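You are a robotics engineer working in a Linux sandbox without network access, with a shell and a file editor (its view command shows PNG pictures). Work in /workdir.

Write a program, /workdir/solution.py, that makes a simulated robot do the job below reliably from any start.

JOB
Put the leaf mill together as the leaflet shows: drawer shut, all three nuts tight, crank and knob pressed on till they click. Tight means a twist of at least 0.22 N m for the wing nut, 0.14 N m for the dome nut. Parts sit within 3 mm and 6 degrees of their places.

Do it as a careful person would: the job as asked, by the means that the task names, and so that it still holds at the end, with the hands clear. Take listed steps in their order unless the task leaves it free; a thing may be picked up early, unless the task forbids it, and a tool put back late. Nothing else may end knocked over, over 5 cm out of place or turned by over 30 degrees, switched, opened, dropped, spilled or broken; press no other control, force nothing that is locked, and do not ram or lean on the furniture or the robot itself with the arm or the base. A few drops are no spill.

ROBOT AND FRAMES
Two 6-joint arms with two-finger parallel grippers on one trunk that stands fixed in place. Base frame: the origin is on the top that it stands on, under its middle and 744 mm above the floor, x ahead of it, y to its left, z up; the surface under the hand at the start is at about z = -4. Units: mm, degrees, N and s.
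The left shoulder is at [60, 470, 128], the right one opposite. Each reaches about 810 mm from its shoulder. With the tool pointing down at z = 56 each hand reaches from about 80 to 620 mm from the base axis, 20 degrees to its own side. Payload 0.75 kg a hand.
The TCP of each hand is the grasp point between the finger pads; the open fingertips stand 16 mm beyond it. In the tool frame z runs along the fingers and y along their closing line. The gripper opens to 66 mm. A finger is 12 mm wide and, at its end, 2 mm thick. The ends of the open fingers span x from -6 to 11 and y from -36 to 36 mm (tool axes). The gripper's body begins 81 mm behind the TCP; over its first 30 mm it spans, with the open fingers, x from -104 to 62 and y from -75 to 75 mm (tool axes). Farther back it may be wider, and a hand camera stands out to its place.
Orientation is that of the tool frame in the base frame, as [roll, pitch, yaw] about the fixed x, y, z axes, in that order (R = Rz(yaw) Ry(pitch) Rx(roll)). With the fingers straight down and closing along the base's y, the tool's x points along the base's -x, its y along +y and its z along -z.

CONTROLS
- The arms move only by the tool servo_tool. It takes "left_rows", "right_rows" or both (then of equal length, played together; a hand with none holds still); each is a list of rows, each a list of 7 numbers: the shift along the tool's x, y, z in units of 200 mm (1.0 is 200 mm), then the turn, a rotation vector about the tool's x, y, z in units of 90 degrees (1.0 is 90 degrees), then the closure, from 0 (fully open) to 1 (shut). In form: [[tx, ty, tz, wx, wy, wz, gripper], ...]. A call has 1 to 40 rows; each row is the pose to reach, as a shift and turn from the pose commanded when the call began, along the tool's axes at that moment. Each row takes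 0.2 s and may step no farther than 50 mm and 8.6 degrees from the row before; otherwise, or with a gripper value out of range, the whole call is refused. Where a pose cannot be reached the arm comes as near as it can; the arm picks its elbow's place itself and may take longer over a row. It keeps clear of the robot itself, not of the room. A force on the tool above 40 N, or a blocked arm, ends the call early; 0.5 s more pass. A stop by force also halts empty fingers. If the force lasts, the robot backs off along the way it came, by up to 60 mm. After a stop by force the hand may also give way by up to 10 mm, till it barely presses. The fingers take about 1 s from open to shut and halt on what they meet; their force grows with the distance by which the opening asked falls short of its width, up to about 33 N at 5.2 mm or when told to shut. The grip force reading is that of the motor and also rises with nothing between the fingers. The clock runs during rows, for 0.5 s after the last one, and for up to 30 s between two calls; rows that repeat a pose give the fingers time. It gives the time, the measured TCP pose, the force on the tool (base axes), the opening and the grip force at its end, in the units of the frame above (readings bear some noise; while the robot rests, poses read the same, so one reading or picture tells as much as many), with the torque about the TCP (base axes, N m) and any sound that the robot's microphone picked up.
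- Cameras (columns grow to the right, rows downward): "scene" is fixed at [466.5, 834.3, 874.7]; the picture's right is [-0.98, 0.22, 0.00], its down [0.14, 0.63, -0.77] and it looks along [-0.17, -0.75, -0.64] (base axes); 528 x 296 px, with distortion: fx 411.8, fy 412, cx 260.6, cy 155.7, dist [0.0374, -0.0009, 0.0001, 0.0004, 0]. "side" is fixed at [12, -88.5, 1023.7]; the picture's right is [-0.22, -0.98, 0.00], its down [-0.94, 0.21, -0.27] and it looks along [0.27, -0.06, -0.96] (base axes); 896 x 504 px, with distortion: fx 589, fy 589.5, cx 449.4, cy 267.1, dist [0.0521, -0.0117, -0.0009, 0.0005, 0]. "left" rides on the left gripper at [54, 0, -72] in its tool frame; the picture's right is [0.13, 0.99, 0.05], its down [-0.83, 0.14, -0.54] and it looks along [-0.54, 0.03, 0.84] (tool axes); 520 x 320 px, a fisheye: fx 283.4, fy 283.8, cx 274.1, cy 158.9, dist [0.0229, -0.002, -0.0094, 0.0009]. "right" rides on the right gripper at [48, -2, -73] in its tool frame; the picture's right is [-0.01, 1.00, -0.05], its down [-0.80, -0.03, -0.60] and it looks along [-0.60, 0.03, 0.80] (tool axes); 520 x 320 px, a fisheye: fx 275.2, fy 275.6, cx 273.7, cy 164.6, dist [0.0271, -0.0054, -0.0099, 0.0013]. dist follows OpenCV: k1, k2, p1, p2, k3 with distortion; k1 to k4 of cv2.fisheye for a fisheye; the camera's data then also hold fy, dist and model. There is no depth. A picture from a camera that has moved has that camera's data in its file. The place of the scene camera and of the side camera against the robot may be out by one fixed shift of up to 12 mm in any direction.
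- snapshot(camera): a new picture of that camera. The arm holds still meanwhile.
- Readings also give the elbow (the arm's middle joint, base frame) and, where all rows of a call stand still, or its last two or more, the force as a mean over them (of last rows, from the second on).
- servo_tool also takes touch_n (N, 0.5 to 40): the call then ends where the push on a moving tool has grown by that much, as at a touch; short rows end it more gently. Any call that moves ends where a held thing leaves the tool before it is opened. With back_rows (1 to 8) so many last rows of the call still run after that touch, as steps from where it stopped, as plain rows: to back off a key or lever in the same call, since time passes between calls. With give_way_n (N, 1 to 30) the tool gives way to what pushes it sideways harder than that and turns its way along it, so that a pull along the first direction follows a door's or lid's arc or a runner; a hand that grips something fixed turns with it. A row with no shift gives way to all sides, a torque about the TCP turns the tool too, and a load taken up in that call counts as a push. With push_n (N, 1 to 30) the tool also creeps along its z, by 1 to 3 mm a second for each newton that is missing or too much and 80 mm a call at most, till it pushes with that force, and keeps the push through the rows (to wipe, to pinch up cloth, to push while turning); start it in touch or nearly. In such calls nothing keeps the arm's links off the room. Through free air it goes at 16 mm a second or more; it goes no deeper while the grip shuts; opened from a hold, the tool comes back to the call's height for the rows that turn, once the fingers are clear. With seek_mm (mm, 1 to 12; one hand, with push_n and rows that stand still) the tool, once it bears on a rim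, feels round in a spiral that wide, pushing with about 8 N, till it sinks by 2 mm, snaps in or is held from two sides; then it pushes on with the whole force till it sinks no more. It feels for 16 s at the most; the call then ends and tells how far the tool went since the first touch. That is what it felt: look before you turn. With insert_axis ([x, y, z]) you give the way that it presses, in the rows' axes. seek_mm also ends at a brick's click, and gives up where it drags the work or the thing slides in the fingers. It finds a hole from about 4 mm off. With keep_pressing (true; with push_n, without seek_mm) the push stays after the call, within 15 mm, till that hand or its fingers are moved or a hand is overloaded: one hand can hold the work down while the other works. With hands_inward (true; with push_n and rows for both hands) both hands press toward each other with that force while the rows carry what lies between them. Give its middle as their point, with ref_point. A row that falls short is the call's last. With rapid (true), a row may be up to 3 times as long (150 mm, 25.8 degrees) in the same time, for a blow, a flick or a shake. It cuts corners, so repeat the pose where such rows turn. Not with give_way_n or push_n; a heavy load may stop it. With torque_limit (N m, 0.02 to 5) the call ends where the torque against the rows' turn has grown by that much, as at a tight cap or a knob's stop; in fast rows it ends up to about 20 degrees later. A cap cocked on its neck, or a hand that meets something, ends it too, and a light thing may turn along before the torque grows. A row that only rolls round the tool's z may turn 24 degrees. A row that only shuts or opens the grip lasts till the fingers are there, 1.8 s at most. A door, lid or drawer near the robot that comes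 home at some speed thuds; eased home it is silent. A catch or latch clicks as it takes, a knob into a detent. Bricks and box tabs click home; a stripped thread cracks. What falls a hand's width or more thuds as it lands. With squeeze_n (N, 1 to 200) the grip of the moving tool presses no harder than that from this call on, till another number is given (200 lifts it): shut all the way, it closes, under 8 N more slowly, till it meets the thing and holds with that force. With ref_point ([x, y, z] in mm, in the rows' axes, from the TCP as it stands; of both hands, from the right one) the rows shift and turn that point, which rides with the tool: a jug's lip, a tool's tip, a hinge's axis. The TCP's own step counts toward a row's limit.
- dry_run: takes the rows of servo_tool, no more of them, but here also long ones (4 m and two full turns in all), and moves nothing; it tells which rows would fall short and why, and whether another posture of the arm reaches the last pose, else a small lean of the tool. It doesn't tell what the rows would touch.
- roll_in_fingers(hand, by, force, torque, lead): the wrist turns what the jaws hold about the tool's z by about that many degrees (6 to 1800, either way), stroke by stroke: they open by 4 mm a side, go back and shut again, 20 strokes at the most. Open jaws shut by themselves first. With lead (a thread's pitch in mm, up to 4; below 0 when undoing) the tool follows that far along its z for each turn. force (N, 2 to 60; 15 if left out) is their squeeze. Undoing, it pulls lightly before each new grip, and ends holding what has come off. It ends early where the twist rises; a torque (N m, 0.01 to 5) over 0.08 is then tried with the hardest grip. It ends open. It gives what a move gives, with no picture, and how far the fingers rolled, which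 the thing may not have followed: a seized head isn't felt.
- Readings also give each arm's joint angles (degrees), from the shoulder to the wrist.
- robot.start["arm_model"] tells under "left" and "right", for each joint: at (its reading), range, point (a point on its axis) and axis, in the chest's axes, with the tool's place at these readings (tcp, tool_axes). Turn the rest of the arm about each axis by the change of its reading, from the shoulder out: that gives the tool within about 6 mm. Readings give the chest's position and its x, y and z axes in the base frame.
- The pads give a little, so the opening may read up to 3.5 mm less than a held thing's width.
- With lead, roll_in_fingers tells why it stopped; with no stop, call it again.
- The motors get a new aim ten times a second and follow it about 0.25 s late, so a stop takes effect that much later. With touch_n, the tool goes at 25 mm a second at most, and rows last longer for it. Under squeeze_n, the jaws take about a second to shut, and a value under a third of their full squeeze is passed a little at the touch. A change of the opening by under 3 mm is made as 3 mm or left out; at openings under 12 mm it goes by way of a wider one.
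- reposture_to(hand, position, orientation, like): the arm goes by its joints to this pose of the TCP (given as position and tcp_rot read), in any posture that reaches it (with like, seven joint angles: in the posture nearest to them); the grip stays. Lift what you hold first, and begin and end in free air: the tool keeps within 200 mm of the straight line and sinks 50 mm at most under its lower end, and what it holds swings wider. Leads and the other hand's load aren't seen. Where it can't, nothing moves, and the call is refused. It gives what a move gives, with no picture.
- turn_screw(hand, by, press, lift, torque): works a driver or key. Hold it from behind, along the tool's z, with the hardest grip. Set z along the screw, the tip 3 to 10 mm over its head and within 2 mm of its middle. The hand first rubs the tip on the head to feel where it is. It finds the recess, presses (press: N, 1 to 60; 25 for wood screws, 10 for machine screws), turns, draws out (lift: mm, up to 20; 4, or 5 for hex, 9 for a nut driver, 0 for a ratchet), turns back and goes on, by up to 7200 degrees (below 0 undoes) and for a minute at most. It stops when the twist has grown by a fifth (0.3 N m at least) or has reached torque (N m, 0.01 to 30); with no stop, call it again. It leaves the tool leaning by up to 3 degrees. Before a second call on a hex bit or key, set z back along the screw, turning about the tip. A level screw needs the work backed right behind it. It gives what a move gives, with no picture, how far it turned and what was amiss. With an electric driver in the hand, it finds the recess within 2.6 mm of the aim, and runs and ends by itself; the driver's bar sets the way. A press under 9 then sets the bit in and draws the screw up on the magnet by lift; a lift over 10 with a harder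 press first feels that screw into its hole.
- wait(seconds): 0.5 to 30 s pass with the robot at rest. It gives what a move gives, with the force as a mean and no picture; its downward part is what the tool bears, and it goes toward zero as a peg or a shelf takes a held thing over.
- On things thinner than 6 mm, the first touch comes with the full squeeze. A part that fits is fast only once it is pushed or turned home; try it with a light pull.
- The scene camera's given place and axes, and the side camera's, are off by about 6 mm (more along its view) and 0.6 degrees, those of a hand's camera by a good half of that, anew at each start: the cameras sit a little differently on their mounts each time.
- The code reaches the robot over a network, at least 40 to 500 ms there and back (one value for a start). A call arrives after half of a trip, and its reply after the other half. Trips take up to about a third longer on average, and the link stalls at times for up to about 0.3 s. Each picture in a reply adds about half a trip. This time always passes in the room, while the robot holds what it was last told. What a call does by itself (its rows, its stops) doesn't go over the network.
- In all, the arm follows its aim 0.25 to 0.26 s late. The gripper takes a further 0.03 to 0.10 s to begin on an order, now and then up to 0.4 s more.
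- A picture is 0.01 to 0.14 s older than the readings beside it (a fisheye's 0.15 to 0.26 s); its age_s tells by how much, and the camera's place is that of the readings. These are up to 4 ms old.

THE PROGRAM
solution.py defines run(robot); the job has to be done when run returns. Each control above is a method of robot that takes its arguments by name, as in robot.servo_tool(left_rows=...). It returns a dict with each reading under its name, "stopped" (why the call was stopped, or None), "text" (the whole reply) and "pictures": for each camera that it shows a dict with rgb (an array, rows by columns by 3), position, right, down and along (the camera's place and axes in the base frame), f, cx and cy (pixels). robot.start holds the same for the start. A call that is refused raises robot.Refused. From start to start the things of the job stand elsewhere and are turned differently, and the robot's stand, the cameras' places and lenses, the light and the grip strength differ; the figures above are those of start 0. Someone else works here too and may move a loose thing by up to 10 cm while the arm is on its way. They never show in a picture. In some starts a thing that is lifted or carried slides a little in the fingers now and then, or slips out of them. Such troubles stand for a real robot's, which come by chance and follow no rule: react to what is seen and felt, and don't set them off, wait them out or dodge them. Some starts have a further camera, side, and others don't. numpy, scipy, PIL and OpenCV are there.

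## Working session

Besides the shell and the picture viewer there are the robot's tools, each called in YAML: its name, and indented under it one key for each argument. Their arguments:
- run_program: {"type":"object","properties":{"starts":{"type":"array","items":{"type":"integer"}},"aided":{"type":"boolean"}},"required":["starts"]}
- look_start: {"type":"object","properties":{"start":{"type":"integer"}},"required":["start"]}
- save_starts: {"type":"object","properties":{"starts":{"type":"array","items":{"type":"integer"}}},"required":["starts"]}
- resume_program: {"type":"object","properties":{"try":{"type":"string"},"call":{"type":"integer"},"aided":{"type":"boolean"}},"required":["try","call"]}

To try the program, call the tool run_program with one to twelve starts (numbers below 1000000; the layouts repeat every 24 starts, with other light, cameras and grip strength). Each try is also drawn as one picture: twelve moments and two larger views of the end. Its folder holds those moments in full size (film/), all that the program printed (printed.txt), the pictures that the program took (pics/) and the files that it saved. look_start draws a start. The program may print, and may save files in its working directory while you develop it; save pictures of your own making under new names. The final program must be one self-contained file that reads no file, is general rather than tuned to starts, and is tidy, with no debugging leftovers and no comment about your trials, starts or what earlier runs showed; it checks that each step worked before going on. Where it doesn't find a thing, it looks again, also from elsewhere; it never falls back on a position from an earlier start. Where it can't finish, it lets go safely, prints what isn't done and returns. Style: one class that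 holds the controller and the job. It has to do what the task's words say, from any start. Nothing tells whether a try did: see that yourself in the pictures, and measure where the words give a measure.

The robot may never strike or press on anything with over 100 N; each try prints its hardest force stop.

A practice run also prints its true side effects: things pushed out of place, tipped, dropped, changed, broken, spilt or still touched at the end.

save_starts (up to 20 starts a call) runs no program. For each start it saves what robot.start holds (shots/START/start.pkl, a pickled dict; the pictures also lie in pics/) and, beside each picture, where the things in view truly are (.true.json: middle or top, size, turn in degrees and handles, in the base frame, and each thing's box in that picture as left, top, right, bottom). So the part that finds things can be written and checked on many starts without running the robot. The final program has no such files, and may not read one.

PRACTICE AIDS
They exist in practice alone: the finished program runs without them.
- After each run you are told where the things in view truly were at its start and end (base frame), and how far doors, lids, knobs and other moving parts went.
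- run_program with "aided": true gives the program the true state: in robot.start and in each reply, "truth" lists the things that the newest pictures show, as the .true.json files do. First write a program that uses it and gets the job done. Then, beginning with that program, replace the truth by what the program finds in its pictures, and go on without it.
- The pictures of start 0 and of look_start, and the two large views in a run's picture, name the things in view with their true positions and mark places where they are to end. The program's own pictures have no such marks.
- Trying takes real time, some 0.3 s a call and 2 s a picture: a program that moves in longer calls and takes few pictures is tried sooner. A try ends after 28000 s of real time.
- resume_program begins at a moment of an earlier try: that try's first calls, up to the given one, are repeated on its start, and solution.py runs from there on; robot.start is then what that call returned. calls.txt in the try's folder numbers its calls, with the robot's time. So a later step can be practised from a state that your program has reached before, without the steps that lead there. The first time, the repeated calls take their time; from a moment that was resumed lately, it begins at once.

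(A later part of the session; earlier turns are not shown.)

```bash
cd /workdir && cat src/a_geom.py src/b_calib.py src/c_shape.py
```

```text
"""Puts the leaf mill together as its leaflet shows."""
from contextlib import suppress
from itertools import product
from types import SimpleNamespace

import cv2
import numpy as np
from scipy.fft import fft2, ifft2
from scipy.ndimage import binary_erosion
from scipy.spatial import ConvexHull, cKDTree
from scipy.spatial.transform import Rotation

# ---------------------------------------------------------------- poses

EX, EY, EZ = np.eye(3)
CROSS = np.array([np.cross(np.eye(3), axis).ravel() for axis in np.eye(3)])


def turn(vector):
    """Rotation matrix of a rotation vector in degrees (or of many)."""
    vector = np.radians(vector)
    angle = np.sqrt((vector * vector).sum(-1))[..., None, None] + 1e-12
    cross = (vector @ CROSS).reshape(*vector.shape, 3) / angle
    return np.eye(3) + np.sin(angle) * cross + (1 - np.cos(angle)) * cross @ cross


def turn_of(matrix):
    return Rotation.from_matrix(matrix).as_rotvec(degrees=True)


def pose(place=(0, 0, 0), axes=np.eye(3)):
    result = np.zeros((*np.broadcast_shapes(np.shape(place)[:-1], np.shape(axes)[:-2]), 4, 4))
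    result[..., :3, :3], result[..., :3, 3], result[..., 3, 3] = axes, place, 1
    return result


def upright(place, yaw=0.0):
    return pose(place, turn(np.multiply.outer(yaw, EZ)))


def shifted(frame, by):
    return pose(frame[..., :3, 3] + by, frame[..., :3, :3])


def inverse(frame):
    return np.linalg.inv(frame)


def apply(frame, points):
    return np.asarray(points, float) @ frame[:3, :3].T + frame[:3, 3]


def unit(vectors):
    return vectors / (np.linalg.norm(vectors, axis=-1, keepdims=True) + 1e-12)


def length(vector):
    return np.linalg.norm(vector, axis=-1)


def heading(vector):
    return np.degrees(np.arctan2(vector[..., 1], vector[..., 0]))


def arccos(value):
    return np.degrees(np.arccos(np.clip(value, -1, 1)))


def wrapped(angle, period=360.0):
    return (angle + period / 2) % period - period / 2


def hand_axes(yaw, lean=0.0):
    """Fingers down, the camera looking towards yaw, the fingertips swung forward by lean."""
    return turn(EZ * yaw) @ turn(EY * (180.0 - lean))


def line(start, goal, step, degrees, ease=False):
    """Poses from after start up to goal, in steps of at most so many mm and degrees."""
    shift, twist = goal[:3, 3] - start[:3, 3], turn_of(start[:3, :3].T @ goal[:3, :3])
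    return [pose(start[:3, 3] + shift * share, start[:3, :3] @ turn(twist * share))
            for share in shares(max(length(shift) / step, length(twist) / degrees), ease)]


def shares(steps, ease):
    """Shares of a way, ending with 1; eased, the first and last steps are shorter."""
    sizes = np.ones(int(steps) + 1)
    if ease and steps > 0.5:
        sizes = np.r_[0.5, sizes[1:], 0.5, 0.2]
    return np.cumsum(sizes) / sizes.sum()


# ---------------------------------------------------------------- arms

SIDES = {"right": 1, "left": -1}
UPPER_ARM, FOREARM, HAND_LENGTH = np.array([59.55, 0.0, 300.0]), 300.0, 199.7
JOINT_AXES = (EZ, EY, EY, EZ, EY, EZ)
JOINT_RANGE = np.array([[-170, -100, 26, -170, 15, -170], [170, 66, 173, 170, 122, 170]])
JOINT_GIVE = np.array([0.7, 0.19, 0.23, 0.6, 0.5, 7.0])  # degrees for each N m

# Spread of an arm's unknown errors: a turn and a shift at each joint and at the camera,
# the sag of each joint under the arm's weight, and the camera's focal length in percent.
ERROR_SPREAD = np.array([
    .2, .2, 1.5, 1, 1, 1, .1, .5, .1, .3, .3, .3, .1, .7, .1, .5, .5, .5,
    .1, .1, 2.5, .5, .5, .5, .1, 2.5, .1, .3, .3, .3, .1, .1, 2.5, .3, .3, .3,
    .4, .4, .4, 3, 3, 3, .01, .05, .1, .3, .5, .1, .2])


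def shoulder(hand):
    return np.array([60.0, -470.0 * SIDES[hand], 128.0])


def tool_poses(hand, joints, errors):
    """Tool poses (n, 4, 4) at joint readings (n, 6), for an arm with these errors."""
    links = (shoulder(hand), 0 * EZ, UPPER_ARM, FOREARM * EZ, 0 * EZ, 0 * EZ)
    sag = np.zeros_like(joints)
    for _ in range(2 if errors.any() else 1):
        place, axes, chain = np.zeros((len(joints), 3)), np.eye(3), []
        for i, error in enumerate(errors[:36].reshape(6, 6)):
            place = place + axes @ (links[i] + error[3:])
            axes = axes @ turn(error[:3]) @ turn(np.outer(joints[:, i] + sag[:, i], JOINT_AXES[i]))
            chain.append((place, axes @ JOINT_AXES[i]))
        masses = (((chain[2][0] + place) / 2, 3), (place + axes @ [-12, 0, 80], 6))
        sag = errors[42:48] * np.transpose([
            (sum(mass - at for mass, last in masses if i < last)[:, :2] * axis[:, 1::-1]) @ [0.008, -0.008]
            for i, (at, axis) in enumerate(chain)])
    return pose(place + axes[:, :, 2] * HAND_LENGTH, axes)


def read_pose(hand, joints):
    return tool_poses(hand, np.array([joints], float), 0 * ERROR_SPREAD)[0]


def joints_at(hand, frame):
    """Joint angles at which the tool reads as frame (or many); too far off, the arm is stretched."""
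    wrist = frame[..., :3, 3] - frame[..., :3, 2] * HAND_LENGTH - shoulder(hand)
    span, upper, crook = length(wrist), length(UPPER_ARM), heading(UPPER_ARM[::-2])
    lift = arccos(wrist[..., 2] / span) - crook - arccos((upper ** 2 + span ** 2 - FOREARM ** 2) / (2 * upper * span))
    elbow = 180 + crook - arccos((upper ** 2 + FOREARM ** 2 - span ** 2) / (2 * upper * FOREARM))
    rest = turn(np.multiply.outer(lift + elbow, -EY)) @ turn(np.multiply.outer(heading(wrist), -EZ)) @ frame[..., :3, :3]
    return np.stack([heading(wrist), lift, elbow, heading(rest[..., 2]), arccos(rest[..., 2, 2]),
                     heading(rest[..., 2, :2] * [-1, 1])], -1)


def joints_for(arm, goals):
    """Joint readings (n, 6) at which the calibrated tool truly stands at the goals (n, 4, 4)."""
    joints = joints_at(arm.name, np.array(goals))
    for _ in range(3):
        read = tool_poses(arm.name, joints, 0 * arm.errors) @ inverse(tool_poses(arm.name, joints, arm.errors)) @ goals
        joints = joints_at(arm.name, read)
    return joints


def joint_torques(hand, joints, force, at):
    """The torques (N m) with which a point of the tool exerts a force."""
    points = tool_poses(hand, joints + np.eye(7, 6) * 0.01, 0 * ERROR_SPREAD)[:, :3] @ np.append(at, 1)
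    return (points[:6] - points[6]) @ force / np.radians(10)


def joint_lag(joints, way):
    """Degrees by which weight and friction keep the joints from their aims, as they turn this way."""
    _, lift, elbow, roll, bend, _ = np.radians(joints)
    fore = np.sin(lift + elbow) + 0.25 * np.sin(lift + elbow + bend * np.cos(roll))
    whole = fore + 1.3 * np.sin(lift + 0.2)
    return way * [0.14, 0.1 + 0.39 * whole, 0.38, 0.15, 0.19, 0.15] - [0, 0.59 * whole, 0.42 * fore, 0, 0, 0]


def leeway(joints):
    """Degrees to the nearest end of a joint's range."""
    return np.minimum(joints - JOINT_RANGE[0], JOINT_RANGE[1] - joints).min(-1)


def within_reach(arm, tools):
    """Tool poses, drawn in where the elbow would be stretched and tilted where the wrist is overbent."""
    for _ in range(12):
        joints = joints_for(arm, tools)
        far, bent = joints[:, 2:3] < JOINT_RANGE[0, 2] + 2, joints[:, 4:5] > JOINT_RANGE[1, 4] - 2
        if not (far | bent).any():
            break
        inward = unit((shoulder(arm.name) - tools[:, :3, 3]) * [1, 1, 0])
        tools = pose(tools[:, :3, 3] + 8 * far * inward, turn(2 * bent * np.cross(EZ, inward)) @ tools[:, :3, :3])
    return tools


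def joint_path(arm, start, goal, step=30.0):
    """Joint angles from after start up to goal, in steps of about so many mm at the tool."""
    tools = tool_poses(arm.name, np.linspace(start, goal, 9), 0 * ERROR_SPREAD)
    way = np.linalg.norm(np.diff(tools[:, :3, 3], axis=0), axis=1).sum()
    angle = np.linalg.norm(turn_of(tools[:-1, :3, :3].transpose(0, 2, 1) @ tools[1:, :3, :3]), axis=1).sum()
    return [start + (goal - start) * share for share in shares(max(way / step, angle / 7.5), ease=True)]


# ---------------------------------------------------------------- cameras

def project(view, points):
    """Pixels of points of the room in a hand camera's fisheye picture."""
    local = (points - view.pose[:3, 3]) @ view.pose[:3, :3]
    off = np.hypot(local[..., 0], local[..., 1]) + 1e-9
    angle = np.arctan2(off, local[..., 2])
    k, square = view.dist, angle * angle
    bent = angle * (1 + square * (k[0] + square * (k[1] + square * (k[2] + square * k[3]))))
    return local[..., :2] * (np.where(angle < 1.3, bent, 9.0) / off)[..., None] * view.focal + view.middle


def sample(image, pixels, how=cv2.INTER_LINEAR):
    """The image's values at pixels (rows, columns, 2); zero outside."""
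    return cv2.remap(image, np.ascontiguousarray(pixels, np.float32), None, how)


def table_grid(low, high, step, height):
    x, y = np.meshgrid(np.arange(low[0], high[0], step), np.arange(low[1], high[1], step))
    return np.dstack([x, y, np.full(x.shape, height)])


def masked_blur(image, mask, sigma):
    weight = cv2.GaussianBlur(mask, (0, 0), sigma) + 1e-6
    if image.ndim == 3:
        mask, weight = mask[..., None], weight[..., None]
    return cv2.GaussianBlur(image * mask, (0, 0), sigma) / weight


def disc(radius):
    return cv2.getStructuringElement(cv2.MORPH_ELLIPSE, (2 * radius + 1,) * 2)


# ---------------------------------------------------------------- calibration on the table's grain

# Where the hands look from: x, y, z, the camera's heading, the lean and the sideways roll.
LOOKOUTS = {
    "left": [(405, 100, 220, -50, 0, 8), (330, 20, 215, -110, -5, -8), (200, -10, 210, -10, -12, 6),
             (150, 70, 260, -75, -14, -8), (210, 170, 200, -160, -15, 10), (300, 160, 265, -40, -13, -5),
             (400, 160, 200, 45, -20, -10), (440, 240, 230, -105, -17, 8), (290, 210, 200, 30, -10, 12),
             (130, 190, 215, -10, -10, -8), (220, 290, 230, -130, -16, -6), (340, 300, 250, -45, -10, 10),
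             (300, 400, 280, -20, 0, 0)],
    "right": [(480, -480, 230, -20, -18, 5), (480, -360, 260, -85, -10, -8), (360, -500, 215, 80, -20, -6),
              (300, -470, 235, -80, -12, 8), (260, -400, 200, 140, -8, -6), (230, -330, 215, -100, -10, 10),
              (340, -370, 270, 10, -15, 0), (440, -290, 210, 110, -15, 8), (450, -190, 225, 25, -12, -8),
              (310, -250, 200, -40, -16, 10), (170, -270, 230, 140, -12, -10), (150, -180, 200, 40, -14, 8),
              (170, -70, 215, 0, -6, -8), (270, -140, 265, 65, -12, 0), (390, -70, 220, 130, -10, 6),
              (300, -20, 205, -45, -14, -10), (290, -190, 205, 160, -18, 10)]}
PARKED = {"left": pose((300, 400, 280), hand_axes(-20)), "right": pose((300, -470, 270), hand_axes(10))}
CALIBRATION_ROUNDS = ((22, (10, 6, 4, 2, 2, 1)), (6, (2, 1, 0.5)), (3, (0.5, 0.4, 0.3)))


def grain_map(view, grid):
    """The wood grain of the bare table as seen from above, and where it is seen."""
    pixels = project(view, grid)
    colour = sample(cv2.GaussianBlur(np.log(view.rgb.astype(np.float32) + 10), (0, 0), 0.6), pixels)
    offset = grid - view.pose[:3, 3]
    seen = (sample(view.clear, pixels, cv2.INTER_NEAREST) > 0) & (
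        np.hypot(offset[..., 0], offset[..., 1]) < -1.3 * offset[..., 2])
    if seen.any():
        odd = cv2.medianBlur(colour, 5) - np.median(colour[seen][::7], axis=0)
        seen &= (np.abs(odd[..., 1]) < 0.4) & (np.abs(odd[..., 0] - odd[..., 2]) < 0.25) & (
            np.abs(odd[..., 0] - odd[..., 1]) < 0.15)
    mask = cv2.erode(seen.astype(np.float32), disc(2))
    grey = colour @ np.float32([0.3, 0.5, 0.2])
    grain = masked_blur(grey, mask, 1) - masked_blur(grey, mask, 4)
    return mask * grain / np.sqrt(masked_blur(grain * grain, mask, 4) + 1e-5), mask > 0


def grain_matches(views, height, reach):
    """Spots of the table seen in two views: the views' numbers and the rays in each camera."""
    step, half, gap = 1.25, 14, 16
    grid = table_grid((-40, -640), (580, 480), step, height)
    maps = [grain_map(view, grid) for view in views]
    edge = half + reach
    inner = np.pad(np.ones(np.subtract(grid.shape[:2], 2 * edge), bool), edge)
    usable = [((cv2.blur(np.float32(mask), (2 * half + 1,) * 2) > 0.97) & inner)[::gap, ::gap] for _, mask in maps]
    pairs, rays, random = [], [], np.random.default_rng(0)
    for i, j in zip(*np.triu_indices(len(views), 1)):
        for y, x in random.permutation(np.argwhere(usable[i] & usable[j]) * gap)[:20 if reach > 10 else 50]:
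            fit = cv2.matchTemplate(maps[j][0][y - edge:y + edge + 1, x - edge:x + edge + 1],
                                    maps[i][0][y - half:y + half + 1, x - half:x + half + 1], cv2.TM_CCOEFF_NORMED)
            _, best, _, (u, v) = cv2.minMaxLoc(fit)
            if best < 0.55 or min(u, v) == 0 or max(u, v) == 2 * reach:
                continue
            near = fit[v - 1:v + 2, u - 1:u + 2]
            skew = (near[0, 2] + near[2, 0] - near[0, 0] - near[2, 2]) / 4
            bend = np.array([[2 * best - near[1, 0] - near[1, 2], skew], [skew, 2 * best - near[0, 1] - near[2, 1]]])
            if np.linalg.eigvalsh(bend)[0] < 0.03:
                continue
            slip = np.linalg.solve(bend, [near[1, 2] - near[1, 0], near[2, 1] - near[0, 1]]) / 2 + [u - reach, v - reach]
            spots = grid[y, x], grid[y, x] + [*slip * step, 0]
            pairs.append((i, j))
            rays.append([(spot - views[k].pose[:3, 3]) @ views[k].pose[:3, :3] for k, spot in zip((i, j), spots)])
    return np.array(pairs), unit(np.array(rays))


def camera_poses(arm, joints, errors):
    return tool_poses(arm.name, joints, errors) @ arm.mount @ pose(errors[39:42], turn(errors[36:39]))


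def place_view(view):
    """Sets a view's pose and lens from its arm's calibration."""
    view.pose = camera_poses(view.arm, view.joints[None], view.arm.errors)[0]
    view.focal = view.arm.focal * (1 + view.arm.errors[48] / 100)


def calibrate(arms, views, height, rounds):
    """Fits the arms' errors and the table's height so that all views agree on the grain.

    Returns the height and the median disagreement in mm.
    """
    size = len(ERROR_SPREAD)
    stiffness = np.append(np.tile(ERROR_SPREAD, len(arms)), 1e3) ** -2
    own = [[i for i, view in enumerate(views) if view.arm is arm] for arm in arms]
    joints = np.array([view.joints for view in views])
    for reach, tolerances in rounds:
        pairs, rays = grain_matches(views, height, reach)
        first = np.concatenate([arm.errors for arm in arms] + [[height]])
        values = first.copy()
        outward = np.cross(np.cross(EZ, rays), rays)
        outward = unit(outward) * np.arccos(rays[..., 2:]) / 100

        def gaps(values):
            frames, zoom = np.empty((len(views), 4, 4)), np.empty(len(views))
            for k, arm in enumerate(arms):
                frames[own[k]] = camera_poses(arm, joints[own[k]], values[k * size:(k + 1) * size])
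                zoom[own[k]] = (values - first)[k * size + 48]
            along = np.einsum("mkij,mkj->mki", frames[pairs, :3, :3], rays - outward * zoom[pairs, None])
            origin = frames[pairs, :3, 3]
            depth = (values[-1] - origin[..., 2:]) / along[..., 2:]
            spots = origin + along * depth
            return (spots[:, 0, :2] - spots[:, 1, :2]) * 600 / depth.sum(1)

        for count, tolerance in enumerate(np.repeat(tolerances, 4)):
            gap = gaps(values)
            if count % 12 == 0:
                slope = np.transpose([(gaps(values + d) - gap).ravel() / 1e-3 for d in np.eye(len(values)) * 1e-3])
            weight = np.repeat((1 + (gap ** 2).sum(1) / (2 * tolerance) ** 2) ** -2, 2) / max(1, tolerance) ** 2
            values = values - np.linalg.solve(slope.T * weight @ slope + np.diag(stiffness),
                                              slope.T @ (weight * gap.ravel()) + stiffness * values)
        height = values[-1]
        for k, arm in enumerate(arms):
            arm.errors = values[k * size:(k + 1) * size]
        for view in views:
            place_view(view)
    return height, float(np.median(np.linalg.norm(gaps(values), axis=1)))


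# ---------------------------------------------------------------- shapes

def lathe(*profile, at=np.eye(4)):
    """A body of revolution. Its profile lists (radius, height) from the bottom to the top;
    a third entry marks a rounded corner, which shows only as an outline."""
    corners = np.array([corner[:2] for corner in profile], float)
    along = np.roll(corners, -1, 0) - corners
    normals = unit(along[:, ::-1] * [1, -1])
    rows = []

    def swept(flat, angles):
        return np.c_[flat[0] * np.cos(angles), flat[0] * np.sin(angles), np.full(len(angles), flat[1])]

    for i, corner in enumerate(corners):
        angles = np.linspace(0, 2 * np.pi, round(corner[0] * 4.1), endpoint=False)
        rows.append(np.c_[swept(corner, angles), swept((1, 0), angles + np.pi / 2), swept(normals[i - 1], angles),
                          swept(normals[i], angles), np.full(len(angles), len(profile[i]) == 2)])
        angles, count = np.arange(40) * np.pi / 20, round(length(along[i]) / 1.53)
        for share in (np.arange(count) + 0.5) / max(count, 1):
            rows.append(np.c_[swept(corner + along[i] * share, angles), swept(unit(along[i]), angles),
                              swept(normals[i], angles - np.pi / 40), swept(normals[i], angles + np.pi / 40), 0 * angles])
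    rows = np.vstack(rows)
    rows[:, :12] = np.c_[apply(at, rows[:, :3]), (rows[:, 3:12].reshape(-1, 3) @ at[:3, :3].T).reshape(-1, 9)]

    def inside(points):
        local = apply(inverse(at), points)
        radius, height = np.hypot(local[..., 0], local[..., 1]), local[..., 2]
        result = np.zeros(radius.shape, bool)
        for (r, z), (dr, dz) in zip(corners, along):
            if dz:
                result ^= ((height > z) != (height > z + dz)) & (radius < r + dr * (height - z) / dz)
        return result

    return rows, inside


def block(xs, ys, zs, at=np.eye(4)):
    """A box; a single number stands for a span to both sides."""
    spans = np.array([span if np.ndim(span) else (-span, span) for span in (xs, ys, zs)], float)
    spans.sort()
    rows, axes = [], np.eye(3)
    for a, b, c in ((0, 1, 2), (1, 2, 0), (2, 0, 1)):
        count = max(1, round(np.ptp(spans[a]) / 1.53))
        for i, j in ((0, 0), (0, 1), (1, 0), (1, 1)):
            line = np.outer(spans[a, 0] + np.ptp(spans[a]) * (np.arange(count) + 0.5) / count, axes[a])
            ways = np.array([axes[a], axes[b] * (2 * i - 1), axes[c] * (2 * j - 1)]) @ at[:3, :3].T
            rows.append(np.c_[apply(at, line + axes[b] * spans[b, i] + axes[c] * spans[c, j]),
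                              np.tile([*ways.ravel(), 1], (count, 1))])

    def inside(points):
        local = apply(inverse(at), points)
        return ((local > spans[:, 0]) & (local <= spans[:, 1])).all(-1)

    return np.vstack(rows), inside


def rod(radius, low, high, x=0.0, y=0.0):
    return lathe((0, low), (radius, low), (radius, high), (0, high), at=pose((x, y, 0)))


def shape(*bodies, holes=()):
    """Joins bodies and cuts holes. The result holds points on all edges and outlines, each
    with its direction and its two faces' normals, and a 1 mm grid of what is solid."""

    def inside(points):
        solid = np.any([test(points) for _, test in bodies], axis=0)
        for _, test in holes:
            solid &= ~test(points)
        return solid

    rows = [body[0] for body in bodies]
    for cut, _ in holes:
        rows.append(cut * [1, 1, 1, 1, 1, 1, -1, -1, 1, -1, -1, 1, 1])
    rows = np.vstack(rows)
    points, first, second, sharp = rows[:, :3], rows[:, 6:9], rows[:, 9:12], rows[:, 12] > 0
    buried = inside(points + 0.3 * unit(first + second))
    flush = inside(points + 0.3 * (first - second)) != inside(points + 0.3 * (second - first))
    rows = rows[~buried & ~(flush & sharp) & inside(points - 0.3 * unit(first + second))]
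    low, high = np.floor(points.min(0)) - 1, np.ceil(points.max(0)) + 2
    across = np.stack(np.meshgrid(0, *map(np.arange, low[1:], high[1:]), indexing="ij"), -1)[0]
    solid = np.array([inside(across + EX * x) for x in np.arange(low[0], high[0])])
    cells, skin = np.argwhere(solid) + low, np.argwhere(solid & ~binary_erosion(solid)) + low
    skin = skin[np.unique(skin // 2.5, axis=0, return_index=True)[1]]
    return SimpleNamespace(points=rows[:, :3], along=rows[:, 3:6], first=rows[:, 6:9], second=rows[:, 9:12],
                           sharp=rows[:, 12] > 0, low=low, solid=solid, top=points[:, 2].max(),
                           middle=cells.mean(0), core=np.random.default_rng(0).choice(cells, 150), skin=skin,
                           radius=np.linalg.norm(points[:, :2], axis=1).max())


def is_solid(form, points):
    cells = np.clip(np.rint(points - form.low).astype(int), 0, np.array(form.solid.shape) - 1)
    return form.solid[cells[..., 0], cells[..., 1], cells[..., 2]]


# A finger's sections along the tool's z: z, where its inner and its outer face begin in x,
# where both end, and its thickness.
FINGER = np.array([[-85, -23, -23, 35, 30], [-55, -17, -23, 33, 29], [-42, -14, -26, 26, 27], [16, -1.5, -1.5, 9.5, 2]])
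PAD = np.array([3.5, 0.7, 15.5])  # the middle between the fingertips, in the tool frame


def finger_points(opening):
    """Corners of the two fingers' sections (finger, section, corner, xyz) in the tool frame."""
    heights = np.array([-75, -65, -55, -42, -34, -26, -18, -10, -3, 3, 8, 12, 16.0])
    inner, outer, front, thick = (np.interp(heights, FINGER[:, 0], column) for column in FINGER.T[1:])
    corners = (inner, 0 * thick), (outer, thick), (front, 0 * thick), (front, thick)
    return np.array([[[x, PAD[1] + side * (opening / 2 + y), heights] for x, y in corners]
                     for side in (-1, 1)]).transpose(0, 3, 1, 2)


def hand_points(opening):
    """Points on the fingers, their rail, the camera, the bracket and the wrist, in the tool frame."""
    corners = finger_points(opening)
    points = list(np.linspace(corners[:, :, :2], corners[:, :, 2:], 5).reshape(-1, 3))
    for xs, y, z in (((-24, 24), 75, -77), ((-24, 24), 75, -100), ((34, 66), 10, -71), ((-104, -34), 24, -104)):
        points += [(x, across, z) for x in np.linspace(*xs, 6 if z > -90 else 4)
                   for across in np.linspace(-y, y, 1 + y // (5 if z > -90 else 12))]
    return np.array(points + [(x, y, z) for x in (-35, 35) for y in (-35, 35) for z in (-150, -200)])


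def clear_of_fingers(view, opening):
    """The part of a hand camera's picture that shows the room."""
    tool = tool_poses(view.arm.name, view.joints[None], view.arm.errors)[0]
    mask = np.ones(view.rgb.shape[:2], np.uint8)
    for finger in project(view, apply(tool, finger_points(opening))):
        for lower, upper in zip(finger, finger[1:]):
            cv2.fillConvexPoly(mask, cv2.convexHull(np.vstack([lower, upper]).round().astype(np.int32)), 0)
    rows, columns = np.indices(mask.shape)
    mask[np.hypot(columns - view.middle[0], rows - view.middle[1]) > view.focal[0] * 1.02] = 0
    return cv2.erode(mask, disc(4), borderValue=0)
```

```bash
cd /workdir && cat src/d_fit.py src/e_parts.py src/f_find.py
```

```text
# ---------------------------------------------------------------- fitting shapes to pictures

def edge_field(rgb, sigma=0.8):
    """Per pixel: edge strength squared, split by the doubled angle of its normal, and its total."""
    image = cv2.GaussianBlur(rgb.astype(np.float32), (0, 0), sigma)
    level = cv2.blur(image, (9, 9)) + 25
    dx, dy = (cv2.Sobel(image, cv2.CV_32F, *order, scale=1 / 8) / level for order in ((1, 0), (0, 1)))
    mean = np.full((1, 3), 1 / 3, np.float32)
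    xx, yy, xy = cv2.transform(dx * dx, mean), cv2.transform(dy * dy, mean), cv2.transform(dx * dy, mean)
    return cv2.merge([xx - yy, 2 * xy, xx + yy])


def edge_response(view, pixels, normals):
    """At pixels (points, places, 2): the strength of edges across the normals, and the same as -1 to 1."""
    field = sample(view.edges, pixels)
    across = field[..., 0] * (normals[:, :1] ** 2 - normals[:, 1:] ** 2) + field[..., 1] * 2 * normals[:, :1] * normals[:, 1:]
    return across, across / (field[..., 2] + FAINT_EDGE ** 2)


FAINT_EDGE = 0.025
RAY_STEPS = np.r_[2.5:20:1.25, 20:120:3]


def hidden_by(thing, frame, points, eye):
    local, eye = apply(inverse(frame), points) / thing.scale, apply(inverse(frame), eye) / thing.scale
    return is_solid(thing.form, local[:, None] + unit(eye - local)[:, None] * RAY_STEPS[:, None]).any(1)


def seen_edges(thing, frame, view, others=()):
    """Numbers of the shape's points that show as an edge in this view."""
    form = thing.form
    to_eye = apply(inverse(frame), view.pose[:3, 3]) / thing.scale - form.points
    first, second = (np.einsum("ij,ij->i", normal, to_eye) > 0 for normal in (form.first, form.second))
    chosen = np.flatnonzero((first != second) | (first & form.sharp))
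    for blocker, where in [(None, None), (thing, frame)] + [(other, other.pose) for other in others]:
        if not len(chosen):
            break
        outward = unit(form.first[chosen] + form.second[chosen])
        points = apply(frame, (form.points[chosen] + 0.8 * outward) * thing.scale)
        if blocker is None:
            chosen = chosen[sample(view.clear, project(view, points)[:, None], cv2.INTER_NEAREST)[:, 0] > 0]
        else:
            chosen = chosen[~hidden_by(blocker, where, points, view.pose[:3, 3])]
    return chosen


def drawn_edges(thing, frame, view, chosen):
    """Edge points in the room, their pixels, their normals, and the pixels' change per mm."""
    points = apply(frame, thing.form.points[chosen] * thing.scale)
    pixels = project(view, points[:, None] + np.vstack([np.zeros(3), np.eye(3) * 0.1]))
    slope = (pixels[:, 1:] - pixels[:, :1]) * 10
    along = unit(np.einsum("ni,nij->nj", thing.form.along[chosen] @ frame[:3, :3].T, slope))
    return points, pixels[:, 0], along[:, ::-1] * [1, -1], slope


def agreement(thing, frame, views, others=(), moves=np.eye(4)[None]):
    """For each small move of the frame: the share of the shape's edges that the pictures bear out."""
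    total, count = np.zeros(len(moves)), 8
    for view in views:
        chosen = seen_edges(thing, frame, view, others)
        chosen = chosen[::1 + len(chosen) * len(moves) // 200000]
        if len(chosen):
            points, _, normals, _ = drawn_edges(thing, frame, view, chosen)
            moved = (points @ moves[:, :3, :3].reshape(-1, 3).T).reshape(len(points), -1, 3) + moves[:, :3, 3]
            total += edge_response(view, project(view, moved), normals)[1].sum(0)
            count += len(chosen)
    return total / count


def flat_grid(reach, step):
    """Level vectors on a grid, none longer than reach."""
    marks = np.arange(-(reach // step), reach // step + 1) * step
    return np.array([(x, y, 0) for x in marks for y in marks if np.hypot(x, y) <= reach])


def edge_offsets(view, pixels, normals, reach):
    """How far along each normal the nearest clear edge lies, and how clear it is."""
    steps = np.arange(-np.ceil(reach) - 1, np.ceil(reach) + 1.5)
    across, clarity = edge_response(view, pixels[:, None] + normals[:, None] * steps[:, None], normals)
    strength = np.sqrt(np.maximum(across, 0))
    before, here, after = strength[:, :-2], strength[:, 1:-1], strength[:, 2:]
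    merit = (here >= before) * (here > after) * clarity[:, 1:-1] * np.sqrt(here) * np.exp(-0.5 * (steps[1:-1] / reach) ** 2)
    at = np.arange(len(pixels)), merit.argmax(1)
    offset = steps[1:-1][at[1]] + 0.5 * (after - before)[at] / np.maximum((2 * here - before - after)[at], 1e-6)
    return np.where(merit[at] > 0, offset, 0), np.where(merit[at] > 0, clarity[:, 1:-1][at], 0)


def fit(thing, frame, views, spread, others=(), reaches=(3, 2, 1.2), about=None, grow=0.0, guess=(0,) * 6):
    """Refines a thing's pose. spread: how far it may shift along and turn about the axes of
    the frame about (its own by default); grow: by how many percent its size may be changed.
    guess: the shift and turn to begin with. Returns the pose and the share of edges matched."""
    about = frame if about is None else about
    stiffness, change, quality = np.maximum([*spread, grow], 1e-4) ** -2.0, np.append(guess, 0.0), 0.0
    local, scale = inverse(about) @ frame, thing.scale
    frame = about @ pose(change[:3], turn(change[3:6])) @ local
    for reach in reaches:
        seen = [(view, chosen) for view in views if len(chosen := seen_edges(thing, frame, view, others))]
        for _ in range(3 if seen else 0):
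            rows = []
            for view, chosen in seen:
                points, pixels, normals, slope = drawn_edges(thing, frame, view, chosen)
                pull = np.einsum("nij,nj->ni", slope, normals)
                swell = np.einsum("ni,ni->n", pull, points - frame[:3, 3]) / 100
                pull, lever = pull @ about[:3, :3], apply(inverse(about), points) - change[:3]
                rows.append(np.c_[pull, np.radians(np.cross(lever, pull)), swell, *edge_offsets(view, pixels, normals, reach)])
            rows = np.vstack(rows)
            slope, offset = rows[:, :7], rows[:, 7]
            weight = rows[:, 8] / (1 + (offset / reach) ** 2) ** 2
            quality = weight.sum() / (len(weight) + 8)
            change += np.linalg.solve(slope.T * weight @ slope + np.diag(stiffness),
                                      slope.T @ (weight * offset) - stiffness * change)
            frame = about @ pose(change[:3], turn(change[3:6])) @ local
            if grow:
                thing.scale = scale * (1 + change[6] / 100)
    return pose(frame[:3, 3], turn(turn_of(frame[:3, :3]))), quality


def locate(thing, frame, views, spread, others=(), about=None):
    """As fit, but it first searches round the pose, so the thing may be well off it."""
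    about = frame if about is None else about
    draws = np.random.default_rng(0).normal(size=(1500, 6)) * np.sign(spread)
    draws[0] = 0
    guesses = draws * spread
    scores = agreement(thing, frame, views, others, about @ pose(guesses[:, :3], turn(guesses[:, 3:])) @ inverse(about))
    best = np.argsort(0.003 * length(draws) ** 2 - scores)[:3]
    fits = [fit(thing, frame, views, spread, others, about=about, guess=guesses[i]) for i in (0, *best)]
    return fits[np.argmax([quality for _, quality in fits] + np.array([0.02, 0, 0, 0]))]


# ---------------------------------------------------------------- the parts, at their middle size

FRONT, SILL, SOCKET_TOP, DECK, STUD_TOP, STUD_SPAN = -47.0, 12.6, 66.9, 72.4, 123.8, 73.5
PLATE_REST, PLATE_TOP = 12.5, 107.7
SPINDLE_FOOT, SPINDLE_LENGTH, CRANK_FOOT, CRANK_TOP, CRANK_THROW = 62.4, 145.0, 184.1, 195.0, 78.3


def tube(outer, inner, low, high):
    return lathe((inner, low), (outer, low), (outer, high), (inner, high))


def stud(low, high, thread, y=0.0):
    return lathe((0, low), (3.6, low), (3.6, high - thread, 0), (3.9, high - thread + 1), (3.9, high - 1, 0),
                 (3, high), (0, high), at=pose(EY * y))


def build_forms():
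    """The shape of each thing. Its origin lies in the middle of its foot, its z points up,
    and in the finished mill all are turned alike."""
    wings = []
    for yaw in (0, 180):
        end = upright((0, 0, 0), yaw) @ pose((0, 13.6, 15.2), turn(EX * 47))
        wings += [block(1.8, (-10, 0), 4.9, at=end),
                  lathe((0, -1.8), (5, -1.8), (5, 1.8), (0, 1.8), at=end @ pose(axes=turn(EY * 90)))]
    return {
        "base": shape(block((FRONT, 49.7), 93, (55.3, DECK)), block((FRONT, 49.7), (40.4, 93), (SILL, 55.3)),
                      block((FRONT, 49.7), (-93, -40.4), (SILL, 55.3)), block((40, 49.7), 40.4, (SILL, 55.3)),
                      block((-55.3, 58), 105, (0, SILL)), tube(32.2, 28.6, DECK, 76.4),
                      *[stud(DECK, STUD_TOP, 18, side * STUD_SPAN) for side in (-1, 1)],
                      holes=[lathe((12.2, 55.3), (19.2, 55.3), (19.2, DECK), (0, DECK), (0, 58.7), (9, 58.7),
                                   (9, SOCKET_TOP), (12.2, SOCKET_TOP))]),
        "drawer": shape(block((0, 80.5), 38.5, (0, 3)), block((0, 80.5), (35.7, 38.5), (3, 39.7)),
                        block((0, 80.5), (-38.5, -35.7), (3, 39.7)), block((77.7, 80.5), 35.7, (3, 39.7)),
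                        block((0, 2.8), 35.7, (3, 39.7)), block((-8.5, 0), 44.3, (0, 44)),
                        lathe((0, 8.5), (3.5, 8.5), (3.5, 13), (8.3, 16), (8.3, 25), (6.5, 26.5), (0, 26.5),
                              at=pose((0, 0, 22.8), turn(EY * -90)))),
        "clamp plate": shape(block(28.1, 89, (0, 8.1)), holes=[
            rod(17.9, 0, 8.1), rod(4.3, 0, 8.1, 0, STUD_SPAN), rod(4.3, 0, 8.1, 0, -STUD_SPAN)]),
        "hopper": shape(lathe((14.1, 0), (16.8, 0), (16.8, 7), (25.9, 7), (33.3, 20, 0), (39.5, 32, 0), (43.2, 44, 0),
                              (45, 56), (42.2, 56), (40.4, 44, 0), (36.5, 32, 0), (29.8, 20, 0), (21, 11, 0), (14.1, 10))),
        "peg block": shape(block(24.3, 24.3, (0, 32.5)), holes=[rod(4.3, 4, 32.5)]),
        "bearing bar": shape(block(11.6, 51.6, (8, 15.3)), block(11.6, (47.1, 51.6), (0, 8)),
                             block(11.6, (-51.6, -47.1), (0, 8)), holes=[rod(6.9, 8, 15.3)]),
        "crank": shape(tube(10.4, 4.2, 0, 10.9), block(7, (5 - CRANK_THROW, -7), (0, 10.9)),
                       rod(9.6, 0, 10.9, 0, -CRANK_THROW), rod(2.9, 10.9, 31.3, 0, -CRANK_THROW)),
        "ring burr": shape(lathe((19.5, 0), (27, 0), (27, 27), (20.7, 27))),
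        "cone burr": shape(lathe((4.4, 0), (17.8, 0), (9.3, 18.6, 0), (9.3, 25.4), (4.4, 25.4))),
        "foot bearing": shape(lathe((0, 0), (8.4, 0), (8.4, 23.4), (4.3, 23.4), (4.3, 4), (0, 4))),
        "spacer": shape(tube(8.6, 4.2, 0, 26.8)),
        "wing nut": shape(tube(7.9, 3.9, 0, 11.4), *wings),
        "flanged bush": shape(lathe((3.9, 0), (6.3, 0), (6.3, 6.5), (11.4, 6.5), (11.4, 14.3), (3.9, 14.3))),
        "nylon collar": shape(tube(10.6, 3.9, 0, 11.6)),
        "dome nut": shape(lathe((0, 0), (12.9, 0), (12.9, 11, 0), (11.6, 15, 0), (7.3, 18.5, 0), (0, 20.3, 0))),
        "knob": shape(lathe((0, 0), (8.9, 0), (8.9, 9.8, 0), (12, 14, 0), (13.7, 23, 0), (12.1, 29.9),
                            (6, 32.4, 0), (0, 33, 0))),
        "spindle": shape(stud(0, SPINDLE_LENGTH, 13))}


def pinch(width, tip, x=0.0, y=0.0, yaws=(0,), leans=(0,), roll=0.0, gap=7.0, spare=False):
    """Ways to take a part: the pads close on that width at x, y and reach down to the height
    tip. They come down with a gap to each side. A spare way serves only to move it about."""
    return [SimpleNamespace(width=width, point=np.array([x, y, tip]), lean=lean, gap=gap, spare=spare,
                            axes=turn(EX * roll) @ hand_axes(yaw, lean)) for yaw in yaws for lean in leans]


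def round_pinch(width, tip, yaws=(0,), gap=7.0):
    """From above, or aslant where something is in the way."""
    return pinch(width, tip, yaws=yaws, gap=gap) + pinch(width, tip, yaws=yaws, leans=(-20, 20, 35), gap=5, spare=True)


def righting_pinch(width, low, high, lean=45, yaws=(0,)):
    """Steep ways between two heights, to stand up a part that has fallen on its side or on its head."""
    return [grasp for angle, tip in ((lean, low), (90, (low + high) / 2 - 5.5), (135, high - 13.4))
            for side in (1, -1) for grasp in pinch(width, tip, -1.5 * side, 0, yaws, (angle * side,), gap=5, spare=True)]


def hand_on(grasp, scale):
    """The tool's pose in the frame of the part that it takes."""
    corner = abs(grasp.axes[2] * [5.5, 0, 4]).sum()
    return pose(grasp.point * scale + EZ * corner - grasp.axes @ (PAD - 4 * EZ), grasp.axes)


def fingertips(yaw, lean=0.0):
    """The tool's pose with the middle between the fingertips at the origin."""
    return pose(axes=hand_axes(yaw, lean)) @ pose(-PAD)


def kind(tint, period=0, grasps=(), count=1, two_faced=False):
    """tint: the colour against the table's. period: the turn after which it looks the same, 0 if round.
    two_faced: it is the same upside down."""
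    return SimpleNamespace(tint=np.array(tint), period=period, grasps=list(grasps), count=count, two_faced=two_faced,
                           shiny=tint is BRASS)


BRASS, GLARE, RED, WOOD = (-0.5, 0.15, 0.75), (0.3, -0.08, 0.1), (-0.37, 0.57, -0.16), (-0.38, 0.14, 0.2)
BAR_END = pinch(23.2, 11, y=-38, yaws=(90,), leans=(0, 20), gap=5, spare=True)
KINDS = {
    "base": kind(WOOD, 360),
    "drawer": kind(WOOD, 360, [grasp for y in (-17, 17) for grasp in pinch(11.3, 22, -2.85, y, (90, -90), (0, 20, -20))]),
    "clamp plate": kind(RED, 180, pinch(56.2, 1.5, yaws=(90,), leans=(24, 30), gap=4)
                        + pinch(11, 0.5, 22.6, yaws=(90, -90), leans=(0, 20), gap=5, spare=True), two_faced=True),
    "hopper": kind((-1.2, 0.55, 0.62), 0, pinch(5.6, 41, y=41, yaws=(0, 180), roll=-15)
                   + pinch(5.6, 40, y=41.5, yaws=(0, 180), leans=(35, -35), roll=-15, spare=True)
                   + pinch(33.6, -5, leans=(120, -120), gap=5, spare=True)),
    "peg block": kind(WOOD, 90),
    "bearing bar": kind(RED, 180, round_pinch(23.2, 5, (90,)) + BAR_END),
    "crank": kind((-0.46, -0.11, -0.2), 360, round_pinch(20.8, 2.5, (90, -90))
                  + pinch(14, 2.5, y=-40, yaws=(90, -90), spare=True)),
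    "ring burr": kind((-0.7, -0.06, -0.14), 0, pinch(54, 14, leans=(26, 31, 36), gap=5)
                      + pinch(7.5, 14, y=23.3, yaws=(0, 180), leans=(0, -15), gap=5, spare=True) + righting_pinch(54, 7, 20)),
    "cone burr": kind((-0.35, -0.03, -0.04), 0, pinch(18.6, 17.5, leans=(26, 32))
                      + pinch(18.6, 18, leans=(0, -15), spare=True) + righting_pinch(18.6, 18, 25, 62)),
    "spacer": kind((-0.9, -0.06, -0.16), 0, round_pinch(17.2, 14) + righting_pinch(17.2, 8, 19), 2, two_faced=True),
    "knob": kind((-0.75, 0.12, -0.14), 0, round_pinch(27.4, 16, (90,)) + righting_pinch(27.4, 15, 31)),
    "nylon collar": kind((0.35, -0.08, -0.2), 0, round_pinch(21.2, 3) + righting_pinch(21.2, 1, 10.6), two_faced=True),
    "dome nut": kind(BRASS, 0, round_pinch(25.8, 3) + righting_pinch(25.8, 1, 14)),
    "foot bearing": kind(BRASS, 0, round_pinch(16.8, 14, gap=5) + righting_pinch(16.8, 6, 18)),
    "flanged bush": kind(BRASS, 0, round_pinch(22.8, 7.5) + righting_pinch(22.8, 5, 13.6)),
    "wing nut": kind(BRASS, 180, round_pinch(15.8, 3, (90,)) + righting_pinch(37, 8.5, 19.5, yaws=(0, 14, -14)), 2),
    "spindle": kind((-0.3, 0.0, 0.0), 0, pinch(7, 85) + pinch(7, 68, -3.6, leans=(45,))
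                    + pinch(7, 68, 3.6, leans=(-45,)) + pinch(7, 67, -1, leans=(90,), spare=True))}


def step(name, z, y=0.0, stops=(), loose=0, tight=0.0, rim=0.0, period=None):
    """A step of the leaflet: the part's foot goes to y, z in the mill. On the way down it first meets something
    at the first of the stops. The others are heights where it may have caught; it passes the loose ones with room
    to spare. If the last mm are tight, it is pressed home by a rim of that width. period: the turns that are as
    good at the goal."""
    return SimpleNamespace(name=name, y=y, z=z, stops=stops, loose=loose, tight=tight, rim=rim, thing=None, tries=0,
                           snug=False, period=KINDS[name].period if period is None else period)


def on_spindle(step):
    return step.y == 0 and step.stops[0] > 190


WING_NUT_TWIST, DOME_NUT_TWIST = 0.42, 0.28  # N m as read, with a margin for the wrist's friction
DOWN_STUD, DOWN_SPINDLE = (STUD_TOP, 120, 115, 110, 105, 100), (207.3, 203, 198, 193, 188)
STEPS = [
    step("drawer", SILL, stops=(SILL + 25,)),
    step("foot bearing", 58.7, stops=(SOCKET_TOP,), tight=4.2, rim=12.7),
    step("spindle", SPINDLE_FOOT, stops=(82.1, 78, 73, 68)),
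    step("cone burr", 82.1, stops=(*DOWN_SPINDLE, 183, 178, 173)),
    step("ring burr", DECK, stops=(207.3, 203, 81), loose=2, tight=3, rim=47.7),
    *[step("spacer", DECK, side * STUD_SPAN, (*DOWN_STUD, 95)) for side in (1, -1)],
    step("clamp plate", 99.5, stops=(207.3, 203, 127, *DOWN_STUD[1:-1]), loose=2),
    *[step("wing nut", 115.9, side * STUD_SPAN, DOWN_STUD[:2], period=0) for side in (1, -1)],
    step("hopper", 100.6, stops=(207.3, 203, 111, 104), loose=2),
    step("bearing bar", 148.9, stops=(199.3, 195, 190, 160, 153)),
    step("flanged bush", 157.8, stops=(*DOWN_SPINDLE, 167), tight=2.5, rim=16),
    step("nylon collar", 172.1, stops=DOWN_SPINDLE),
    step("crank", CRANK_FOOT, stops=DOWN_SPINDLE[:-1], tight=4.5, rim=15.5),
    step("dome nut", 196, stops=DOWN_SPINDLE[:1], tight=7.5),
    step("knob", CRANK_TOP, -CRANK_THROW, (215.5, 211.5), tight=12, period=180)]


def off_leaflet(points):
    """How far points in the mill's frame stay from the leaflet, which leans behind the mill."""
    x, y, z = np.moveaxis(points, -1, 0)
    return np.max([0.88 * (200 + 0.55 * z - x), np.abs(y + 15) - 240, z - 290], axis=0)


# ---------------------------------------------------------------- searching the table

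TABLE = (20, -610), (620, 350)  # the corners of the part that is searched


class Chart:
    """The edges that many views agree on, as seen from above on level planes."""

    STEP = 1.4

    def __init__(self, views, height, low, high):
        self.low, self.height, self.fields, self.layers = np.array(low[:2], float), height, [], {}
        self.size = tuple(cv2.getOptimalDFTSize(int(side / self.STEP)) for side in np.subtract(high[:2], low[:2]))
        for view in views:
            eye = view.pose[:3, 3]
            coarse = table_grid(eye - 480, eye + 480, 16, height)
            seen = coarse[self.weight(view, coarse, project(view, coarse)) > 0]
            if len(seen):
                grid = table_grid(seen.min(0) - 16, seen.max(0) + 16, self.STEP, height)
                pixels = project(view, grid)
                rgb, weight = sample(view.rgb, pixels), 3000 * self.weight(view, grid, pixels)[..., None]
                edges = edge_field(rgb)
                self.fields.append((eye, grid[0, 0, :2].copy(), [np.dstack([values * weight, weight]).astype(np.int16) for values in (
                    edges[..., :2] / (edges[..., 2:] + FAINT_EDGE ** 2), tints(rgb, view))]))

    @staticmethod
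    def weight(view, grid, pixels):
        offset = grid - view.pose[:3, 3]
        distance = np.linalg.norm(offset, axis=-1)
        return sample(view.clear, pixels, cv2.INTER_NEAREST) * np.clip(-offset[..., 2] / distance - 0.5, 0, 0.3) * (
            1000 / np.maximum(distance, 150))

    def mean(self, which, height):
        """The views' mean of the edges (0) or the tints (1) at that height."""
        total = np.zeros((*self.size[::-1], 3 + which), np.float32)
        for eye, corner, fields in self.fields:
            zoom = (eye[2] - height) / (eye[2] - self.height)
            shift = (eye[:2] + (corner - eye[:2]) * zoom - self.low) / self.STEP
            total += cv2.warpAffine(fields[which], np.c_[np.eye(2) * zoom, shift], self.size)
        return total[..., :-1] / (total[..., -1:] + 200)

    def layer(self, height):
        """The spectrum of the edges at that height."""
        if height not in self.layers:
            self.layers = dict(list(self.layers.items())[-5:])
            self.layers[height] = fft2(self.mean(0, height) @ np.complex64([1, 1j]))
        return self.layers[height]

    def stencil(self, places, values):
        """The spectrum that gathers a layer's values from these places (x + iy) around each spot."""
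        kernel, at = np.zeros(self.size[::-1], np.complex64), np.round(-places / self.STEP)
        np.add.at(kernel, (at.imag.astype(int) % self.size[1], at.real.astype(int) % self.size[0]), values)
        return fft2(kernel)

    def spots(self, thing, rest, yaws, count):
        """The likeliest poses of a thing that rests like this, turned by one of the yaws."""
        form, up = thing.form, rest[2, :3]
        first, second = form.first @ up > 0.01, form.second @ up > 0.01
        chosen = np.flatnonzero(((first != second) | (first & form.sharp)) & (np.abs(form.along @ up) < 0.8))
        lifted = form.points[chosen] + 0.8 * unit(form.first[chosen] + form.second[chosen])
        chosen = chosen[~is_solid(form, lifted[:, None] + up * RAY_STEPS[:, None]).any(1)]
        points, core = apply(rest, form.points[chosen] * thing.scale), apply(rest, form.core * thing.scale)
        along = form.along[chosen] @ rest[:3, :3].T
        bands = np.round((points[:, 2].max() - points[:, 2]) / 5).astype(int)
        weights = 1 / (np.abs(unit(along[:, :2]) @ unit(along[:, :2]).T) > 0.94).sum(1)  # all directions count alike
        sizes = np.bincount(bands, weights)
        groups = [bands == band for band in np.argsort(-sizes)[:3] if sizes[band] > 0.2 * sizes.max()]
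        weights /= weights @ np.sum(groups, axis=0)
        wrong = fft2(np.minimum(colour_penalty(thing, self.mean(1, np.percentile(core[:, 2], 75))), 0.5).astype(np.float32))
        best, best_yaw = np.full(self.size[::-1], -1.0), np.zeros(self.size[::-1])
        for yaw in yaws:
            flat = np.array([1, 1j, 0]) * np.exp(1j * np.radians(yaw))
            total = wrong * self.stencil(core @ flat, -1 / len(core))
            for group in groups:
                total += self.layer(round(points[group, 2].mean())) * self.stencil(
                    points[group] @ flat, -np.exp(-2j * np.angle(along[group] @ flat)) * weights[group])
            score = ifft2(total).real
            best_yaw[score > best] = yaw
            best = np.maximum(best, score)
        found = []
        for _ in range(count):
            _, score, _, at = cv2.minMaxLoc(best)
            found.append((score, upright((*(self.low + np.multiply(at, self.STEP)), 0), best_yaw[at[::-1]]) @ rest))
            cv2.circle(best, at, 9, -1, -1)
        return found


def middle_of(thing):
    return apply(thing.pose, thing.form.middle * thing.scale)


def resting_poses(thing):
    """The unlike ways in which a thing can lie on a level face at height 0."""
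    hull = ConvexHull(thing.form.points)
    downs, corners = hull.equations[:, :3], hull.points[hull.vertices]
    if not thing.kind.period:
        downs = np.c_[length(downs[:, :2]), 0 * downs[:, 1], downs[:, 2]]
    downs = unit(np.unique(np.vstack([-EZ, downs]).round(3), axis=0))
    depths = (corners @ downs.T).max(0)
    heights, kept = depths - downs @ thing.form.middle, []
    for i in np.argsort(heights):
        twins = downs[i] * [[1, 1, 1], [-1, -1, 1]][:1 + (thing.kind.period == 180)]
        tipped = turn(8 * unit(np.cross(downs[i], np.random.default_rng(0).normal(size=(100, 3))))) @ downs[i]
        steady = heights[i] < min(45, ((corners - thing.form.middle) @ tipped.T).max(0).min())
        if steady and not (thing.kind.two_faced and downs[i, 2] > 0.9) and all((twins @ downs[k]).max() < 0.96 for k in kept):
            kept.append(i)
    return [resting(thing, Rotation.align_vectors([-EZ], [downs[i]])[0].as_matrix()) for i in kept]


def resting(thing, axes=np.eye(3)):
    """The pose of a thing that lies turned like this on a level face, with its middle over the origin."""
    middle = axes @ thing.form.middle
    return pose(-thing.scale * np.append(middle[:2], (thing.form.points @ axes[2]).min()), axes)


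def nearest_views(thing, frame, views, count):
    """The views that show a thing best."""
    middle = apply(frame, thing.form.middle * thing.scale)
    showing = [view for view in views if sample(view.clear, project(view, middle[None, None]), cv2.INTER_NEAREST)[0, 0]]
    return sorted(showing, key=lambda view: length(view.pose[:3, 3] - middle))[:count]


def tints(rgb, view):
    """Colours against the table's in that view: brightness, redness and yellowness, as logarithms."""
    table = np.percentile(view.rgb[::6, ::6][view.clear[::6, ::6] > 0], 65, axis=0)
    return np.log((rgb + 10.0) / (table + 10)) @ [[0.33, 1, 0], [0.34, -1, 1], [0.33, 0, -1]]


def colour_penalty(thing, tint):
    own = thing.kind.tint
    spread = [0.17, 0.06 + 0.15 * abs(own[1]), 0.09 + 0.25 * max(own[2], 0)]
    odd, to_glare = (tint - own) / spread, (GLARE - own) / spread
    glare = np.clip(odd @ to_glare / (to_glare @ to_glare), 0, float(thing.kind.shiny))
    return 0.15 * np.maximum(0.0, length(odd - np.multiply.outer(glare, to_glare)) - 2) + 0.12 * glare


def tint_of(thing, frame, views):
    points, seen = apply(frame, thing.form.core * thing.scale), [np.zeros(3)]
    for view in views:
        pixels = project(view, points)[:, None]
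        seen.append(tints(sample(view.rgb, pixels)[sample(view.clear, pixels, cv2.INTER_NEAREST) > 0], view))
    return np.median(np.vstack(seen), axis=0)
```

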